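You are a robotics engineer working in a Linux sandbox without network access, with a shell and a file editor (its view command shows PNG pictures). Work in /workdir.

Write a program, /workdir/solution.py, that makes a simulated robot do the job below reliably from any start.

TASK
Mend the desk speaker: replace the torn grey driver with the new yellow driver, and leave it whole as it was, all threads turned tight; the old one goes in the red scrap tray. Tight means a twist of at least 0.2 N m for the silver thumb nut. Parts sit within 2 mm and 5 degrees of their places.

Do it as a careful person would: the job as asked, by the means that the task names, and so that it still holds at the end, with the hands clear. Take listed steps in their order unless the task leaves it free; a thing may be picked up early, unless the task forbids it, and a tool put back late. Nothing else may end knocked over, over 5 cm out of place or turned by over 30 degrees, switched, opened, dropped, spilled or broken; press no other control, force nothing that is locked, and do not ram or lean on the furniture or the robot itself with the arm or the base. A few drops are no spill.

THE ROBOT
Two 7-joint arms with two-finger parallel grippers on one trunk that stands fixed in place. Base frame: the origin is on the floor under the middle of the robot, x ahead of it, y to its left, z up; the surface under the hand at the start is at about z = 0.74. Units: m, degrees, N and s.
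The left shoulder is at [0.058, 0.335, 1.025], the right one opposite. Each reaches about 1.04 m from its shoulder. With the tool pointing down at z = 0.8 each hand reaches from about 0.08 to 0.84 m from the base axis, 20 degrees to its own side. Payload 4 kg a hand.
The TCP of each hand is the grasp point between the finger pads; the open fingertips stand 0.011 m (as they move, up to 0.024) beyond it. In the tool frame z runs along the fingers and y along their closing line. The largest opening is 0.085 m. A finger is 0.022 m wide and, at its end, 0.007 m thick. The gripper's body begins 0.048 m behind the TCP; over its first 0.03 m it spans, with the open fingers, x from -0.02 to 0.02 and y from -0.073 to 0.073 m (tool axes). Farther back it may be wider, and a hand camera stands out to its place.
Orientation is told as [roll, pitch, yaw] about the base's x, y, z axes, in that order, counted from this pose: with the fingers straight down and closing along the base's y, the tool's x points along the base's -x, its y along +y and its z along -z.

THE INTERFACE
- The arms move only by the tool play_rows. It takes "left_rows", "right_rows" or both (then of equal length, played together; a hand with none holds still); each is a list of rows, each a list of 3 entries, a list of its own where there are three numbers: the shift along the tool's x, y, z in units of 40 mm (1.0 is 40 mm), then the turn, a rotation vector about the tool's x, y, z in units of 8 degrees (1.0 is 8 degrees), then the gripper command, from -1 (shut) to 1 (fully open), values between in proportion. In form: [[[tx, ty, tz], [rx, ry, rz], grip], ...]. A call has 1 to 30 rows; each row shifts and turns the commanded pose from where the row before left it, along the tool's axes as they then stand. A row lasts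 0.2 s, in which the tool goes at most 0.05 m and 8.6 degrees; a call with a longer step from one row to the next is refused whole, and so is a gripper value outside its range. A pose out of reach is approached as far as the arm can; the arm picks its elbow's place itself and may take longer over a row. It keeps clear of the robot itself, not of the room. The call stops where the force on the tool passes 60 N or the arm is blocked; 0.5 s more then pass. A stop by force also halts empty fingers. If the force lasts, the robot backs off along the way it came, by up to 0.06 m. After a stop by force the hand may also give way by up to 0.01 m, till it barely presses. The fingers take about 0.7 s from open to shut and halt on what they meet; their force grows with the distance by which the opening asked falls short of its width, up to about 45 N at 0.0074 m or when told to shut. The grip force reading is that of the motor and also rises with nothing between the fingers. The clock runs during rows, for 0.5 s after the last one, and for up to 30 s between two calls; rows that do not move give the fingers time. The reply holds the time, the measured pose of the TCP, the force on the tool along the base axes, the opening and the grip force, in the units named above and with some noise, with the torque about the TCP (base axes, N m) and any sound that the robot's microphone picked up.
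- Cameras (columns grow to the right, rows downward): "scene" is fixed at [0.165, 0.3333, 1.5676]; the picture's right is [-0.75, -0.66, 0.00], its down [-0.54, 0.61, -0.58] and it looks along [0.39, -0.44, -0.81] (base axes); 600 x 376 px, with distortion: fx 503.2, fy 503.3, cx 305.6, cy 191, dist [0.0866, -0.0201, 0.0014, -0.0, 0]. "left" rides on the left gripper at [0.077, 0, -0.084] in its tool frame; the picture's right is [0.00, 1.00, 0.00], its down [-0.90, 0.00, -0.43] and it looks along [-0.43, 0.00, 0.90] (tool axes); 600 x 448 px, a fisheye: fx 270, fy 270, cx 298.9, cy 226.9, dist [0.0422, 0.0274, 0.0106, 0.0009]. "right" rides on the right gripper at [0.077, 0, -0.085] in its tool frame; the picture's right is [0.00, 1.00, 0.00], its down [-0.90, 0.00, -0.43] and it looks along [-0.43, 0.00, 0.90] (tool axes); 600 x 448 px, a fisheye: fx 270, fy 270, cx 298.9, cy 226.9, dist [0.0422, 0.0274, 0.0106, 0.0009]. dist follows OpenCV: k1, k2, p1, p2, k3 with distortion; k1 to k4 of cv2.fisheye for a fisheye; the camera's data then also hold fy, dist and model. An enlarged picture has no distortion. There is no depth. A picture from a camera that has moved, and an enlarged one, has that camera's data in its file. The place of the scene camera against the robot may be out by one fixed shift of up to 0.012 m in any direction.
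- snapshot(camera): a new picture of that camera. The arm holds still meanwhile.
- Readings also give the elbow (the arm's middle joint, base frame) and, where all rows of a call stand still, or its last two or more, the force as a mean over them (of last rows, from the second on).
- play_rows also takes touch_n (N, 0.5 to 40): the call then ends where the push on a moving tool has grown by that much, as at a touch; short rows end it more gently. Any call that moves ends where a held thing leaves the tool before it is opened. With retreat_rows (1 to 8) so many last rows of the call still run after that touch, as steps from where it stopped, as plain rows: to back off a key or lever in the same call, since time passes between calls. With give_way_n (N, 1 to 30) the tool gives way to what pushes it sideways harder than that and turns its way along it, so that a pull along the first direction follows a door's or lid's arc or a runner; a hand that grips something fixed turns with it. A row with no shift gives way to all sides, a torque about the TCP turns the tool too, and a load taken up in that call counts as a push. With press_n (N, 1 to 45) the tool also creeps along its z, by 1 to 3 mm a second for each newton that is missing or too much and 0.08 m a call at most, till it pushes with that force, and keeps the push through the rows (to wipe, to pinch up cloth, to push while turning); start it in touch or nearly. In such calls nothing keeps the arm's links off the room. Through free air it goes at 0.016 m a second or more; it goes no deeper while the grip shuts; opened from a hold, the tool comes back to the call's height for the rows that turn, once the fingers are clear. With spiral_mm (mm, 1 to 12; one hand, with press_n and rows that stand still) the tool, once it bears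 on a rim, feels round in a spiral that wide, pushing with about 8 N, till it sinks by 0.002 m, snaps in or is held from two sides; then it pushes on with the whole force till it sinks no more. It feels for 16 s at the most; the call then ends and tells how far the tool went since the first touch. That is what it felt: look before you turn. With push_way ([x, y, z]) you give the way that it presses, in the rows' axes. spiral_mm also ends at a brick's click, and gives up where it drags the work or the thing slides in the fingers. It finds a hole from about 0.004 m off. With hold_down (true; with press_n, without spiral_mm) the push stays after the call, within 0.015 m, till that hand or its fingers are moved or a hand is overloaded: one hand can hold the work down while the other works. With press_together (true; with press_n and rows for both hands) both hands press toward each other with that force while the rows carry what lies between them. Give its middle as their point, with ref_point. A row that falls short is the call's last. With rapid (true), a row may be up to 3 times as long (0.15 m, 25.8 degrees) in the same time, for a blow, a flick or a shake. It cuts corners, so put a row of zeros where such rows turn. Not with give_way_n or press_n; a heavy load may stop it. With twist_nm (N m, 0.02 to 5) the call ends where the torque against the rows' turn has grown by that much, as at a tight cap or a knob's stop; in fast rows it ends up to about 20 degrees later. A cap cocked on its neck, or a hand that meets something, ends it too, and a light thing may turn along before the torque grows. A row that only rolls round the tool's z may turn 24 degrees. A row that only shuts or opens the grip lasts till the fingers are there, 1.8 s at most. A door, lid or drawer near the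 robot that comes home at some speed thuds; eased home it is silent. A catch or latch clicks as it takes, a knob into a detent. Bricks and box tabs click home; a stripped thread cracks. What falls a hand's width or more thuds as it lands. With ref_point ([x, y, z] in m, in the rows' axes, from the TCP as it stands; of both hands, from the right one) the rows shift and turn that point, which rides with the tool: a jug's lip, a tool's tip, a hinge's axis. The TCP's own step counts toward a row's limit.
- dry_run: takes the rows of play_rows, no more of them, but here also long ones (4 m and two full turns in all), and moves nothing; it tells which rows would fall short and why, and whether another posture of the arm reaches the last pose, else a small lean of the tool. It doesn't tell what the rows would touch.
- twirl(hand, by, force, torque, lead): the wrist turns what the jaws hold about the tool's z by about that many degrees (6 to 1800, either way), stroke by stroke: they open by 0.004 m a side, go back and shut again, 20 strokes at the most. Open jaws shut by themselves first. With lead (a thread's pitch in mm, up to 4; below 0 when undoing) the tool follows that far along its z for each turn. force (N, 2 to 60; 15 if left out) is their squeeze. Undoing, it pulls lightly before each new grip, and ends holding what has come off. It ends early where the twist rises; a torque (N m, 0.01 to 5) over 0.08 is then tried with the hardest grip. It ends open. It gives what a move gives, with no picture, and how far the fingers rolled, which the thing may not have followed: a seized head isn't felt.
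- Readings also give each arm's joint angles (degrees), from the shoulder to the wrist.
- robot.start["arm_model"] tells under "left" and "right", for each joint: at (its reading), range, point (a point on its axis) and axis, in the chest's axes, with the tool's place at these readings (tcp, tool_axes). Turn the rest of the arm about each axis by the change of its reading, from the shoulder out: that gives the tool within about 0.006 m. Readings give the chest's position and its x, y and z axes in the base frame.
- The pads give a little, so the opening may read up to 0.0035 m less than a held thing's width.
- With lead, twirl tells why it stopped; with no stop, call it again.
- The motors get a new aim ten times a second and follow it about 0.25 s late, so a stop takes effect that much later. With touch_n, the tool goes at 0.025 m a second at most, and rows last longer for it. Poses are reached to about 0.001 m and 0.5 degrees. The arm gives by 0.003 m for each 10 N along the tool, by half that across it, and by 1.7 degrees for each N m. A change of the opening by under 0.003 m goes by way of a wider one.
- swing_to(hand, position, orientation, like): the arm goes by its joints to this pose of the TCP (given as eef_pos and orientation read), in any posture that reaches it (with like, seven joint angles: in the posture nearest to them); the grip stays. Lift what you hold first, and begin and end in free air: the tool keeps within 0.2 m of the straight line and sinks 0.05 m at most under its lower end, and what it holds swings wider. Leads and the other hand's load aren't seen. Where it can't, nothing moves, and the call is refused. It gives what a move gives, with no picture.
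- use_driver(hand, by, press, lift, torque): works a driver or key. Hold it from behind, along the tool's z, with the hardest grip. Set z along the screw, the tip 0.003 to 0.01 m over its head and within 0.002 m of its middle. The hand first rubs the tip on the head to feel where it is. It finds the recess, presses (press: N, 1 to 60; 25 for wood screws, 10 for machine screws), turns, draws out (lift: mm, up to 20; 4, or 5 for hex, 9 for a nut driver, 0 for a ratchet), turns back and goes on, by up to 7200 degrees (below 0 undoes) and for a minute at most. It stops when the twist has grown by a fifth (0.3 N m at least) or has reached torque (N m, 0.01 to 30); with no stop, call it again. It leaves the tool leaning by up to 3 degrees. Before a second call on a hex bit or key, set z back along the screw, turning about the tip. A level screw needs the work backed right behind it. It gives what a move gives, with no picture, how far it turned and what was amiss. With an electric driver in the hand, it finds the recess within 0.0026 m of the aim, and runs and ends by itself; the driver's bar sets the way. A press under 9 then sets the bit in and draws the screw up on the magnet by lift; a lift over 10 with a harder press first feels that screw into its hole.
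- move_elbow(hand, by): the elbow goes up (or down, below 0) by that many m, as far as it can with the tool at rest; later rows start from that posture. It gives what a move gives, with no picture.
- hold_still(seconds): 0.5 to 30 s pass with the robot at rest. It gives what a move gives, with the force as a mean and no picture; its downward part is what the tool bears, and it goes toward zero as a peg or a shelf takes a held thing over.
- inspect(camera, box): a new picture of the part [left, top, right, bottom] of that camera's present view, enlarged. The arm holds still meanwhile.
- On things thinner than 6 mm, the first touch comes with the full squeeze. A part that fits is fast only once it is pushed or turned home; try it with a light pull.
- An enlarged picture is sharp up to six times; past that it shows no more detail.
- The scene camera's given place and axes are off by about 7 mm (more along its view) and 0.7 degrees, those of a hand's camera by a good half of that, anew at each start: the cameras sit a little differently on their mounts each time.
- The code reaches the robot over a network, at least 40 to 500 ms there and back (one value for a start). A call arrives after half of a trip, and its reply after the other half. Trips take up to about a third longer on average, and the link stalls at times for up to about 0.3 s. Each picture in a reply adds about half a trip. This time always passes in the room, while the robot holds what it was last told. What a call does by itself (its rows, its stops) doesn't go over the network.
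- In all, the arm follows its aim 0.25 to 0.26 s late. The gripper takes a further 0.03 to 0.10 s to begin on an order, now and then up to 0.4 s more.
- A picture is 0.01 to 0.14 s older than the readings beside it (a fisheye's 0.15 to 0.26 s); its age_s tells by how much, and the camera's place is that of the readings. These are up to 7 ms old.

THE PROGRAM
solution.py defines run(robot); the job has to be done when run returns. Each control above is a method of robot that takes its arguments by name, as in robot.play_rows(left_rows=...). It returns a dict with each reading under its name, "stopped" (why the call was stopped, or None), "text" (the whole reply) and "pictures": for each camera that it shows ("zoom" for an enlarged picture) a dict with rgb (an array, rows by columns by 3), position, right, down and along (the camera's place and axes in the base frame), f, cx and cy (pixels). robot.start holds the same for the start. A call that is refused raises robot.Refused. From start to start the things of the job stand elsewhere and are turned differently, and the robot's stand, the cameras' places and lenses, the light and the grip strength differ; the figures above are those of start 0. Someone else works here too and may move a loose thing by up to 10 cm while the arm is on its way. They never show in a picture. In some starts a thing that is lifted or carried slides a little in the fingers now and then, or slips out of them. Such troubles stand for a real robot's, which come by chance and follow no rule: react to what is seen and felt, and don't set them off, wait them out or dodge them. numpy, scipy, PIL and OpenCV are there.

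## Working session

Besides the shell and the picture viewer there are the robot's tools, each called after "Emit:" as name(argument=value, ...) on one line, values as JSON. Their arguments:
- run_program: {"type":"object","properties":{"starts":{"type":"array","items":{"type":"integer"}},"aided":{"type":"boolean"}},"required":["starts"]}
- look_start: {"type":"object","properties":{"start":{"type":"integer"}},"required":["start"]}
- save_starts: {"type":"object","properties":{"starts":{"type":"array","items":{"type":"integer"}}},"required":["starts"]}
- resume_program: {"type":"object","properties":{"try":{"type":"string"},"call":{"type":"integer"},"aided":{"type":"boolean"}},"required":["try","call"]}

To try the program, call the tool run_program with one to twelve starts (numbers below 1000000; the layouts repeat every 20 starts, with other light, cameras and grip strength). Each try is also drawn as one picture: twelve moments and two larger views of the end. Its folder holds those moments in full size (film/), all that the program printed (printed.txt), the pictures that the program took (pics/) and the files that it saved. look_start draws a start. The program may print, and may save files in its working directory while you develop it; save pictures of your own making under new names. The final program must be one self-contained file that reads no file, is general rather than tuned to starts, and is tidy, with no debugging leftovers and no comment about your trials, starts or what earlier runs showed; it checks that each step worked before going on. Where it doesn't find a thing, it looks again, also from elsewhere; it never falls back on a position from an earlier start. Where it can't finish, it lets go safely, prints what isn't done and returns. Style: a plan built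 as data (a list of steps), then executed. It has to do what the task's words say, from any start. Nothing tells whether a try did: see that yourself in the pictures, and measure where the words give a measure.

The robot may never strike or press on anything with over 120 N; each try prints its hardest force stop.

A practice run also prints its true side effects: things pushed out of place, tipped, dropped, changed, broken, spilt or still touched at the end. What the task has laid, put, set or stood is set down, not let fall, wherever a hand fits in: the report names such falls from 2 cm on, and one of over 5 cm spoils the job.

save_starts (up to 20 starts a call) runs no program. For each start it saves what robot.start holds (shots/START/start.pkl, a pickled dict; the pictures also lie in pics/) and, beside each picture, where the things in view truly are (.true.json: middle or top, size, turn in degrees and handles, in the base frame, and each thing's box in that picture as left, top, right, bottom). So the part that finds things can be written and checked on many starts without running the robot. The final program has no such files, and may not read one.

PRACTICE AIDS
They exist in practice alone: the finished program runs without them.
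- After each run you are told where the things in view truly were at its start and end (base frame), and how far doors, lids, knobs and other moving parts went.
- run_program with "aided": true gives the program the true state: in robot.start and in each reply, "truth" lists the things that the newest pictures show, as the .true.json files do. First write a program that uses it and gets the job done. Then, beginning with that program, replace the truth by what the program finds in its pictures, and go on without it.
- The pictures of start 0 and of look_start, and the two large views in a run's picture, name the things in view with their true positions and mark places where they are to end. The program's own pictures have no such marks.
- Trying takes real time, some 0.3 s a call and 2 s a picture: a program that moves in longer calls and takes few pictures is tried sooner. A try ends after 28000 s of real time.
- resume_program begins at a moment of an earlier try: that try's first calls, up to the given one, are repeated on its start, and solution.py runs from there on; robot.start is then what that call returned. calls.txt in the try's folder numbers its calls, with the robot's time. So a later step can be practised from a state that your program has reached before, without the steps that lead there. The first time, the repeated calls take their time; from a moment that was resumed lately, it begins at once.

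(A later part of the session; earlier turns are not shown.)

```bash
cd /workdir && wc -l src/*.py dev/hook.py && cat build.sh && cat src/a_core.py
```

```text
  188 src/a_core.py
  108 src/b_hand.py
   93 src/c_find.py
   93 src/d_bench.py
  546 src/e_job.py
   64 dev/hook.py
 1092 total
#!/bin/sh
# usage: build.sh [extra files]; with no files the plain program is built
cd /workdir && cat src/[a-e]_*.py "$@" > solution.py && python3 -m py_compile solution.py && wc -l solution.py
"""Mend the desk speaker: take it apart, swap the driver and screw it together again."""
from dataclasses import dataclass

import cv2
import numpy as np
from scipy.ndimage import binary_closing, binary_opening, distance_transform_edt, grey_opening
from scipy.spatial.transform import Rotation

TABLE = 0.74
SHOULDER = np.array([0.058, -0.335])
TOOL_DOWN = np.diag([-1.0, 1.0, -1.0])
LENS = np.array([0.077, 0.0, -0.0855])  # the hand camera's place in the tool's axes


class Trouble(Exception):
    """A step hasn't worked out."""


# ---------------------------------------------------------------- geometry
# A pose is x, y, z of the middle of a thing's underside, then its roll, pitch and yaw.

def turned(yaw, pitch=0.0, roll=0.0):
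    return Rotation.from_euler("xyz", [roll, pitch, yaw], degrees=True).as_matrix()


def heading(degrees):
    return np.array([np.cos(np.radians(degrees)), np.sin(np.radians(degrees))])


def nearest(angle, to, period=360.0):
    """The angle, shifted by whole periods to lie closest to another."""
    return to + (angle - to + period / 2) % period - period / 2


def bearing(xy):
    """Direction of a place as seen from the right shoulder."""
    return np.degrees(np.arctan2(xy[1] - SHOULDER[1], xy[0] - SHOULDER[0]))


def apart(a, b):
    return np.hypot(a[0] - b[0], a[1] - b[1])


def placed(points, pose):
    """Points of a thing in the base frame."""
    return points @ turned(pose[5], pose[4], pose[3]).T + pose[:3]


def fingertip(gap):
    """How far the fingertips stand beyond the TCP at an opening."""
    return np.interp(gap, [0, 0.024, 0.04, 0.058, 0.07, 0.085], [0.024, 0.0238, 0.0224, 0.0194, 0.0162, 0.0109])


# ---------------------------------------------------------------- outlines

def circle(radius, top, bottom=None, centre=(0, 0), hole=False, count=48):
    """Outline points as rows of x, y, normal x, normal y, top height, bottom height."""
    normal = heading(np.arange(count) * 360 / count).T
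    heights = np.tile([top, top if bottom is None else bottom], (count, 1))
    return np.hstack([normal * radius + centre, -normal if hole else normal, heights])


def oblong(length, width, corner, top, bottom, count=24):
    rows = []
    for sign in (1, -1):
        for t in np.linspace(-1, 1, count):
            rows.append([sign * length / 2, t * (width / 2 - corner), sign, 0, top, bottom])
            rows.append([t * (length / 2 - corner), sign * width / 2, 0, sign, top, bottom])
    return np.array(rows)


# ---------------------------------------------------------------- pictures

class View:
    """A picture of the hand camera, with the hand as it then stood.

    A mount is how the camera is off its nominal place: a shift and three turns in its own axes.
    """

    def __init__(self, picture, tcp, tool, gap):
        self.data, self.tcp, self.tool, self.gap = picture, tcp, tool, gap
        self.rgb = cv2.GaussianBlur(picture["rgb"].astype(np.float32), (0, 0), 0.8)
        self.hidden = np.zeros(self.rgb.shape[:2], np.uint8)
        self.position = tcp + tool @ LENS
        self.axes = Rotation.from_matrix(np.column_stack([picture[k] for k in ("right", "down", "along")])).as_matrix()

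    def eye(self, mount):
        return self.position + self.axes @ mount[:3]

    def project(self, points, mount):
        d = self.data
        local = (points - self.eye(mount)) @ (self.axes @ turned(mount[5], mount[4], mount[3]))
        if d.get("model") == "fisheye":
            radius = np.maximum(np.hypot(local[..., 0], local[..., 1]), 1e-9)
            angle = np.arctan2(radius, local[..., 2])
            scale = angle * np.polyval([*d["dist"][::-1], 1], angle ** 2) / radius
        else:
            scale = 1 / np.maximum(local[..., 2], 1e-3)
        return local[..., :2] * scale[..., None] * [d["f"], d.get("fy", d["f"])] + [d["cx"], d["cy"]]

    def hide(self, size, pose, mount):
        """Leave out what lies behind a box from now on."""
        steps = np.linspace(-0.5, 0.5, 5)
        box = np.stack(np.meshgrid(steps, steps, [0, 1]), -1).reshape(-1, 3) * size
        pixels = np.clip(self.project(placed(box, pose), mount), -3000, 3000)
        cv2.fillConvexPoly(self.hidden, cv2.convexHull(pixels.astype(np.int32)), 1)

    def shows(self, points, mount):
        """Which points lie in the picture and are neither hidden nor behind the hand."""
        pixels = self.project(points, mount)
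        inside = np.clip(pixels, 4, np.array(self.rgb.shape[1::-1]) - 5)
        seen = (inside == pixels).all(-1) & (self.hidden[inside[..., 1].astype(int), inside[..., 0].astype(int)] == 0)
        if self.data.get("model") == "fisheye":
            seen &= np.linalg.norm(pixels - [self.data["cx"], self.data["cy"]], axis=-1) < 0.95 * self.data["f"]
        eye = (self.eye(mount) - self.tcp) @ self.tool
        ray = (points - self.tcp) @ self.tool - eye
        for face in (0.013, 0.0, -0.013):
            share = (face - eye[0]) / np.minimum(ray[..., 0], -1e-9)
            side = abs(eye[1] + share * ray[..., 1]) - self.gap / 2
            back = fingertip(self.gap) - eye[2] - share * ray[..., 2]
            finger = (back > -0.002) & (side > -0.002) & (side < 0.011 + np.maximum(0.25 * back, 1.6 * back - 0.03))
            seen &= ~((share < 1) & (finger | (back > fingertip(self.gap) + 0.042)))
        return seen

    def sample(self, pixels):
        pixels = pixels.astype(np.float32)
        return cv2.remap(self.rgb, pixels[..., 0], pixels[..., 1], cv2.INTER_LINEAR, borderMode=cv2.BORDER_REPLICATE)


def find_edges(view, outline, pose, mount, reach):
    """For each outline point in view, the strongest colour step across the silhouette within reach."""
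    flat = np.zeros(len(outline))
    normal = np.column_stack([outline[:, 2:4], flat])
    points = outline[:, [0, 1, 4]]
    eye = (view.eye(mount) - pose[:3]) @ turned(pose[5], pose[4], pose[3])
    points[:, 2] = np.where(((eye - points) * normal).sum(1) > 0, outline[:, 5], outline[:, 4])
    keep = ~np.isnan(points[:, 2])
    points, normal = points[keep], normal[keep]
    keep = view.shows(placed(points, pose), mount)
    points, normal = points[keep], normal[keep]
    if len(points) < 4:
        return None
    pixels = view.project(placed(points, pose), mount)
    tangent = view.project(placed(points + 1e-4 * np.cross([0, 0, 1], normal), pose), mount) - pixels
    across = tangent[:, ::-1] * [1, -1] / np.linalg.norm(tangent, axis=1, keepdims=True)
    scale = np.median(np.linalg.norm(tangent, axis=1)) / 1e-4
    half = int(np.ceil(2 * reach * scale)) + 3
    steps = np.arange(-half, half + 1) * 0.5
    profile = view.sample(pixels[:, None] + steps[None, :, None] * across[:, None])
    contrast = np.linalg.norm(profile[:, 4:] - profile[:, :-4], axis=2)
    steps = steps[2:-2]
    best = np.clip((contrast * (1 - 0.3 * (steps / steps[-1]) ** 2)).argmax(1), 1, len(steps) - 2)
    before, peak, after = (contrast[np.arange(len(best)), best + k] for k in (-1, 0, 1))
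    shift = steps[best] + 0.25 * np.clip((before - after) / np.minimum(before - 2 * peak + after, -1e-6), -2, 2)
    sharp = (peak > 5) & (peak > 0.98 * np.maximum(before, after))
    return points, pixels + shift[:, None] * across, across, sharp, scale


def fit(views, outline, pose, spread, mount, mount_spread=(0,) * 6, reaches=(0.004, 0.002, 0.001)):
    """Lay an outline on the edges in the views.

    The spreads say how far each number of the pose and of the camera's mount may be off.
    Gives the pose, the mount and the share of the outline that lies on an edge.
    """
    prior = np.array([*pose, *mount], float)
    sigma = np.array([*spread, *mount_spread], float)
    state, free, share = prior.copy(), np.flatnonzero(sigma), 0.0
    for reach in reaches:
        found = [(view, find_edges(view, outline, state[:6], state[6:], reach)) for view in views]
        found = [(view, *edges) for view, edges in found if edges]
        if not found:
            return prior[:6], prior[6:], 0.0

        def misfit(s):
            return np.concatenate([((view.project(placed(points, s[:6]), s[6:]) - pixels) * across).sum(1)
                                   for view, points, pixels, across, _, _ in found])

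        sharp = np.concatenate([edges[4] for edges in found])
        width = max(0.35 * reach * np.mean([edges[5] for edges in found]), 0.6)
        miss = misfit(state)
        slope = np.column_stack([(misfit(state + np.eye(12)[k] * sigma[k] * 1e-3) - miss) * 1e3 for k in free])
        offset, step = (state - prior)[free] / sigma[free], np.zeros(len(free))
        for softness in (2, 1.5, 1, 1, 1, 1):
            weight = sharp / (1 + ((miss + slope @ step) / (width * softness)) ** 2) / (2 * width) ** 2
            step = -np.linalg.solve(slope.T * weight @ slope + np.eye(len(free)), slope.T * weight @ miss + offset)
        state[free] += step * sigma[free]
        share = np.mean(sharp & (abs(misfit(state)) < 1.2))
    return state[:6], state[6:], share
```

```bash
cd /workdir && cat src/b_hand.py
```

```text
# ---------------------------------------------------------------- the hand

def attitude(xy, yaw, lean):
    """The tool's axes at a yaw, leaning away from the shoulder."""
    return turned(bearing(xy), -lean) @ turned(yaw - bearing(xy)) @ TOOL_DOWN


def lean_for(xy, z):
    """The lean that brings a far place within reach."""
    beyond = apart(xy, SHOULDER) - np.sqrt(0.72 ** 2 - (z - 0.705) ** 2)
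    return np.degrees(np.arcsin(np.clip(beyond / 0.32, 0, 0.6)))


class Hand:
    """Turns poses into rows, and keeps track of where the arm was last told to be."""

    def __init__(self, robot, side, reply):
        self.robot, self.side, self.reply = robot, side, reply
        self.aim, self.axes, self.opening = self.position, self.tool, self.gap
        self.yaw, self.lean = self.measured_yaw(), 0.0

    def read(self, name):
        return self.reply[f"{self.side}_{name}"]

    @property
    def position(self):
        return np.array(self.read("eef_pos"))

    @property
    def tool(self):
        return turned(*self.read("orientation")[::-1]) @ TOOL_DOWN

    @property
    def gap(self):
        return self.read("finger_gap")

    def measured_yaw(self):
        """The yaw with its whole turns, which the last wrist joint tells."""
        expected = bearing(self.position) - 170 + 1.15 * self.read("joint angles")[6]
        return nearest(self.read("orientation")[2], expected)

    def row(self, aim, axes):
        shift = self.axes.T @ (aim - self.aim) / 0.04
        turn = Rotation.from_matrix(self.axes.T @ axes).as_rotvec(degrees=True) / 8
        self.aim, self.axes = aim, axes
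        return [shift.tolist(), turn.tolist(), float(np.clip(self.opening / 0.0425 - 1, -1, 1))]

    def wait(self, count=1, opening=None):
        """Rows that stand still; the first one may work the fingers."""
        if opening is not None:
            self.opening = opening
        return [[[0, 0, 0], [0, 0, 0], self.row(self.aim, self.axes)[2]]] * count

    def line(self, xy=None, z=None, yaw=None, lean=None, step=0.045):
        """Rows along a straight line; what is left out stays as it is."""
        start = np.array([*self.aim, self.yaw, self.lean])
        wanted = [*(self.aim[:2] if xy is None else xy[:2]), z, yaw, lean]
        end = np.array([old if new is None else new for old, new in zip(start, wanted)])
        askew = Rotation.from_matrix(self.axes @ attitude(start, *start[3:]).T).as_rotvec()
        turn = np.hypot(*(end - start)[3:]) + np.degrees(np.linalg.norm(askew)) + max(start[4], end[4]) / 2
        count = int(np.ceil(max(np.linalg.norm(end[:3] - start[:3]) / step, turn / 8, 1)))
        self.yaw, self.lean = end[3:]
        return [self.row(point[:3], Rotation.from_rotvec(askew * left).as_matrix() @ attitude(point, *point[3:]))
                for point, left in zip(np.linspace(start, end, count + 1)[1:], np.linspace(1, 0, count + 1)[1:])]

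    def roll(self, yaw, rise=0.0, step=23.5):
        """Rows that only turn the tool about its own axis and follow a thread along it."""
        count = int(np.ceil(max(abs(yaw - self.yaw) / step, 1)))
        spin = Rotation.from_euler("z", (self.yaw - yaw) / count, degrees=True).as_matrix()
        self.yaw = yaw
        return [self.row(self.aim - self.axes[:, 2] * rise / count, self.axes @ spin) for _ in range(count)]

    def play(self, rows, trust=0.3, **options):
        """Play the rows. Gives the reason why they didn't run to their end, or None."""
        for first in range(0, len(rows), 30):
            self.reply = self.robot.play_rows(**{f"{self.side}_rows": rows[first:first + 30]}, **options)
            if self.reply["stopped"]:
                break
        stop = self.reply["stopped"]
        askew = Rotation.from_matrix(self.tool @ self.axes.T).magnitude() > np.radians(5)
        if not stop and (askew or np.linalg.norm(self.position - self.aim) > 0.012):
            stop = "the arm fell short"
        self.follow(1.0 if stop else trust)
        return stop

    def move(self, rows, **options):
        """Play rows that have to run to their end."""
        stop = self.play(rows, **options)
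        if stop:
            raise Trouble(stop)

    def follow(self, trust):
        """Draw the tracked aim toward the measured pose."""
        error = Rotation.from_matrix(self.tool @ self.axes.T).as_rotvec()
        self.aim = self.aim + trust * (self.position - self.aim)
        self.axes = Rotation.from_rotvec(trust * error).as_matrix() @ self.axes
        if trust == 1.0:
            self.yaw = self.measured_yaw()

    def view(self, box=None):
        """A picture from the hand: the whole fisheye, or an enlarged part of it."""
        if box is None:
            picture = self.robot.snapshot(camera=self.side)["pictures"][self.side]
        else:
            picture = self.robot.inspect(camera=self.side, box=list(box))["pictures"]["zoom"]
        return View(picture, self.position, self.tool, self.gap)
```

```bash
cd /workdir && cat src/c_find.py
```

```text
# ---------------------------------------------------------------- finding things

@dataclass(frozen=True, eq=False)
class Kind:
    """What a thing looks like from above, and how the fingers take it."""
    name: str
    size: tuple          # length, width, height
    symmetry: int        # degrees after which it looks the same; 0 if it is round
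    outline: np.ndarray  # its edges
    marks: tuple         # colours, each with the points where it shows
    grip: float = 0.0    # height of the fingertips over its underside


def ring(radius, centre=(0, 0)):
    return circle(radius, 0, centre=centre, count=12)[:, :2]


def frame(length, width):
    return oblong(length, width, 0.012, 0, 0, count=6)[:, :2]


def stud_holes(radius, top, bottom):
    return np.vstack([circle(radius, top, bottom, (x, 0), True, 16) for x in (-0.047, 0.047)])


TWEETER = (0.071, 0.012)
CABINET = Kind("cabinet", (0.2, 0.11, 0.0705), 360,
               np.vstack([oblong(0.2004, 0.1104, 0.01, 0.0705, np.nan), circle(0.017, 0.071, centre=TWEETER)]),
               (("pale", frame(0.186, 0.096)), ("not pale", frame(0.214, 0.124)),
                ("dark", ring(0.01, TWEETER)), ("pale", ring(0.024, TWEETER))))
TRAY = Kind("scrap tray", (0.12, 0.12, 0.03), 90, oblong(0.12, 0.12, 0.015, 0.03, 0),
            (("red", frame(0.104, 0.104)), ("not red", frame(0.14, 0.14))))
NEW_DRIVER = Kind("new driver", (0.056, 0.056, 0.036), 0, circle(0.0192, 0.033),
                  (("yellow", ring(0.015)), ("not yellow", ring(0.023)), ("dark", ring(0.025)), ("some mat", ring(0.055))),
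                  0.0308)
OLD_DRIVER = Kind("old driver", (0.056, 0.056, 0.036), 0, np.vstack([circle(0.0195, 0.033), circle(0.028, 0.036, np.nan)]),
                  (("grey", ring(0.015)), ("dark", ring(0.025)), ("not dark", ring(0.04))), 0.0308)
PLATE = Kind("clamp plate", (0.122, 0.06, 0.004), 180,
             np.vstack([oblong(0.1224, 0.0604, 0.015, 0.004, 0, 12), circle(0.024, 0.004, 0, hole=True),
                        stud_holes(0.0036, 0.004, 0)]),
             (("dark", frame(0.112, 0.052)), ("not dark", frame(0.135, 0.073)), ("not dark", ring(0.017))), -0.0003)
GRILLE = Kind("grille", (0.122, 0.057, 0.009), 180,
              np.vstack([oblong(0.1224, 0.0573, 0.015, 0.009, 0.009, 12), circle(0.0243, 0.009, count=24),
                         stud_holes(0.0035, 0.009, 0.009)]),
              (("grey", frame(0.112, 0.05)), ("not grey", frame(0.136, 0.072)), ("some pale", frame(0.1, 0.05))), 0.002)
WASHER = Kind("washer", (0.02, 0.02, 0.009), 0, circle(0.01, 0.009),
              (("red", ring(0.007)), ("not red", ring(0.014)), ("not red", ring(0.02))), 0.0015)
NUT = Kind("thumb nut", (0.026, 0.026, 0.014), 0, np.vstack([circle(0.013, 0.014), circle(0.0033, 0.014, count=16)]),
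           (("grey", ring(0.006)), ("grey", ring(0.0105)), ("not grey", ring(0.017)), ("mat", ring(0.03))), 0.002)


def chart(view, mount, points):
    """The colours that a view shows at these points, and which of them it shows at all."""
    def tints(rgb):
        log = np.log(rgb + 3)
        return log[..., 0] - log[..., 1], log[..., 2] - log[..., 1], rgb[..., 0]

    red, blue, light = tints(view.rgb[::4, ::4])
    blueish = (blue - red > 0.3) & (blue > 0.1)
    mat_blue, mat_light = (np.median((blue - red)[blueish]), np.median(light[blueish])) if blueish.any() else (0.55, 65)
    red, blue, light = tints(view.sample(view.project(points, mount)))
    mat = blue - red > 0.45 * mat_blue
    grey = ~mat & (abs(red) < 0.3) & (blue > -0.4)
    pale = grey & (light > min(1.7 * mat_light, 170))
    return {"seen": view.shows(points, mount), "mat": mat, "bare": blue - red > 0.62 * mat_blue,
            "wood": abs(red - blue + mat_blue - 1.12) < 0.22, "grey": grey, "pale": pale, "dark": grey & ~pale,
            "red": red > 0.65, "yellow": (blue < -0.75) & (red < 0.65)}


def search(view, mount, kind, around, reach, floor=TABLE):
    """Poses near a place at which a view shows the marks of a kind of thing, the best first, with their scores."""
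    cell = np.clip(kind.size[0] / 40, 0.001, 0.003)
    margin = int(max(np.linalg.norm(points, axis=1).max() for _, points in kind.marks) / cell) + 1
    half = int(reach / cell)
    steps = np.arange(-half - margin, half + margin + 1) * cell
    grid = np.dstack(np.broadcast_arrays(around[0] + steps[:, None], around[1] + steps, floor + kind.size[2]))
    colours = chart(view, mount, grid)
    layers = [np.where(colours["seen"], 2 * (colours[name.split()[-1]] ^ name.startswith("not")), 1).astype(np.uint8)
              for name, _ in kind.marks]
    yaws, side = np.arange(0, kind.symmetry or 1, 5), 2 * half + 1
    scores = np.ones((len(yaws), side, side), np.float32)
    for score, yaw in zip(scores, yaws):
        for layer, (name, points) in zip(layers, kind.marks):
            corners = np.round(points @ turned(yaw)[:2, :2].T / cell).astype(int) + margin
            hits = sum(layer[i:i + side, j:j + side] for i, j in corners) * np.float32(0.5 / len(points))
            score *= np.minimum(3 * hits, 1) if name.startswith("some") else hits
    best, found = cv2.GaussianBlur(scores.max(0), (0, 0), 1), []
    while best.max() > 0.3 and len(found) < 4:
        i, j = np.unravel_index(best.argmax(), best.shape)
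        pose = [*grid[i + margin, j + margin, :2], floor, 0, 0, yaws[scores[:, i, j].argmax()]]
        found.append((np.array(pose, float), scores[:, i, j].max()))
        cv2.circle(best, (int(j), int(i)), int(0.8 * kind.size[1] / cell), 0, -1)
    return found
```

```bash
cd /workdir && cat src/d_bench.py
```

```text
# ---------------------------------------------------------------- room on the bench

FREE_YAWS = (-335, -190)  # counted from the bearing; they keep the wrist off its stops and the elbow inboard
SLACK = 0.013             # the open fingers stand this much wider than the thing they take


def hand_discs(width):
    """Discs that bound the open hand: height over the fingertips, x and y in the tool's axes, radius."""
    half = (width + SLACK) / 2
    side = [(0.002, 0, half, 0.012), (0.03, 0, half + 0.018, 0.016), (0.055, 0, 0.055, 0.022)]
    return side + [(h, x, -y, r) for h, x, y, r in side] + [(0.085, 0.08, 0, 0.03), (0.085, 0, 0, 0.05), (0.17, 0, 0, 0.075)]


class Bench:
    """A map of the table top, made from the pictures."""
    CELL = 0.005

    def __init__(self):
        xs, ys = np.arange(0.05, 1.0, self.CELL), np.arange(-0.9, 0.55, self.CELL)
        self.points = np.dstack(np.broadcast_arrays(xs[:, None], ys, TABLE))
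        self.mat, self.bare, self.ever_bare = np.zeros((3, len(xs), len(ys)), bool)

    def update(self, view, mount):
        """Note where a view shows the bare mat, or the bare wood beside it."""
        colours = chart(view, mount, self.points)
        seen = colours["seen"] & (np.linalg.norm(self.points - view.position, axis=-1) < 0.62)
        mat = binary_opening(colours["bare"], np.ones((3, 3)))
        self.mat |= mat & seen
        beside = np.cumsum(self.mat.sum(0) > 20) < 4
        bare = binary_closing(mat | (colours["wood"] & beside), np.ones((1, 4)))
        self.bare[seen] = bare[seen]
        self.ever_bare |= bare & seen

    def footprint(self, pose, length, width):
        local = abs((self.points - pose[:3]) @ turned(pose[5]))
        return (local[..., 0] < length / 2) & (local[..., 1] < width / 2)

    def heights(self, boxes):
        """How tall things stand, given the known ones as poses and sizes.

        What has never shown as bare is taken to be tall, and to lean back as a standing leaflet does.
        """
        known, ground = np.zeros(self.bare.shape), self.ever_bare.copy()
        for pose, (length, width, height) in boxes:
            known = np.maximum(known, height * self.footprint(pose, length, width))
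            ground |= self.footprint(pose, length + 0.03, width + 0.03)
        rows = np.arange(len(ground))[:, None]
        last = np.maximum.accumulate(np.where(ground, rows, -1), axis=0)
        slope = np.where(last < 0, 0, np.minimum(2.75 * self.CELL * (rows - last), 0.27))
        return np.maximum(known, grey_opening(slope, (1, 4)))

    def clearance(self, heights, discs, tip, places, yaws):
        """The least distance of the discs from anything as tall as they are, by yaw and place."""
        rooms = {rise: distance_transform_edt(heights <= max(tip + rise, 0)) * self.CELL for rise, *_ in discs}
        least = np.inf
        for rise, x, y, radius in discs:
            centres = places + (y * heading(yaws + 90) - x * heading(yaws)).T[:, None]
            cells = np.round((centres - self.points[0, 0, :2]) / self.CELL).astype(int)
            cells = np.clip(cells, 0, np.array(heights.shape) - 1)
            least = np.minimum(least, rooms[rise][cells[..., 0], cells[..., 1]] - radius)
        return least

    def best_yaw(self, boxes, kind, pose, yaws, wish):
        """Of these yaws, the one that leaves the hand room at a thing and lies closest to a wish."""
        heights = self.heights([*boxes, (pose, (*kind.size[:2], 0))])
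        room = self.clearance(heights, hand_discs(kind.size[1]), pose[2] + kind.grip - TABLE, pose[None, :2], yaws)
        return yaws[np.argmax(np.minimum(room[:, 0], 0.02) - 2e-5 * abs(yaws - wish))]

    def plots(self, boxes, kinds, near, wish):
        """A place of bare mat for each of these kinds of thing, as a pose with the hand's yaw; None if there is none."""
        heights = np.maximum(self.heights(boxes), np.where(self.ever_bare, 0.02, 0.001) * ~self.bare)
        places = self.points[::2, ::2, :2][(self.bare & self.mat)[::2, ::2]]
        reach = np.linalg.norm(places - SHOULDER, axis=1)
        places = places[(reach > 0.28) & (reach < 0.68) & (places[:, 1] < 0.17)]
        yaws = np.arange(-390.0, -120.0, 10)
        relative = yaws[:, None] - bearing(places.T)
        cost = np.linalg.norm(places - near[:2], axis=1) + 3e-4 * abs(yaws - wish)[:, None]
        cost[(relative < FREE_YAWS[0]) | (relative > FREE_YAWS[1])] = np.inf
        found = []
        for length, width, _ in (kind.size for kind in kinds):
            body = [(0, x * (length - width) / 2, 0, width / 2 + 0.004) for x in (-1, 0, 1)]
            room = self.clearance(heights, hand_discs(width) + body, 0, places, yaws)
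            on_mat = self.clearance(1.0 * ~self.mat, body, 0, places, yaws)
            total = np.where(room > 0.003, cost - 12 * np.minimum(room, 0.024) - 5 * np.minimum(on_mat, 0.01), np.inf)
            if not np.isfinite(total).any():
                found.append(None)
                continue
            turn, place = np.unravel_index(total.argmin(), total.shape)
            found.append(np.array([*places[place], TABLE, 0, 0, yaws[turn]]))
            heights = np.maximum(heights, 0.02 * self.footprint(found[-1], length + 0.01, width + 2 * SLACK))
        return found
```

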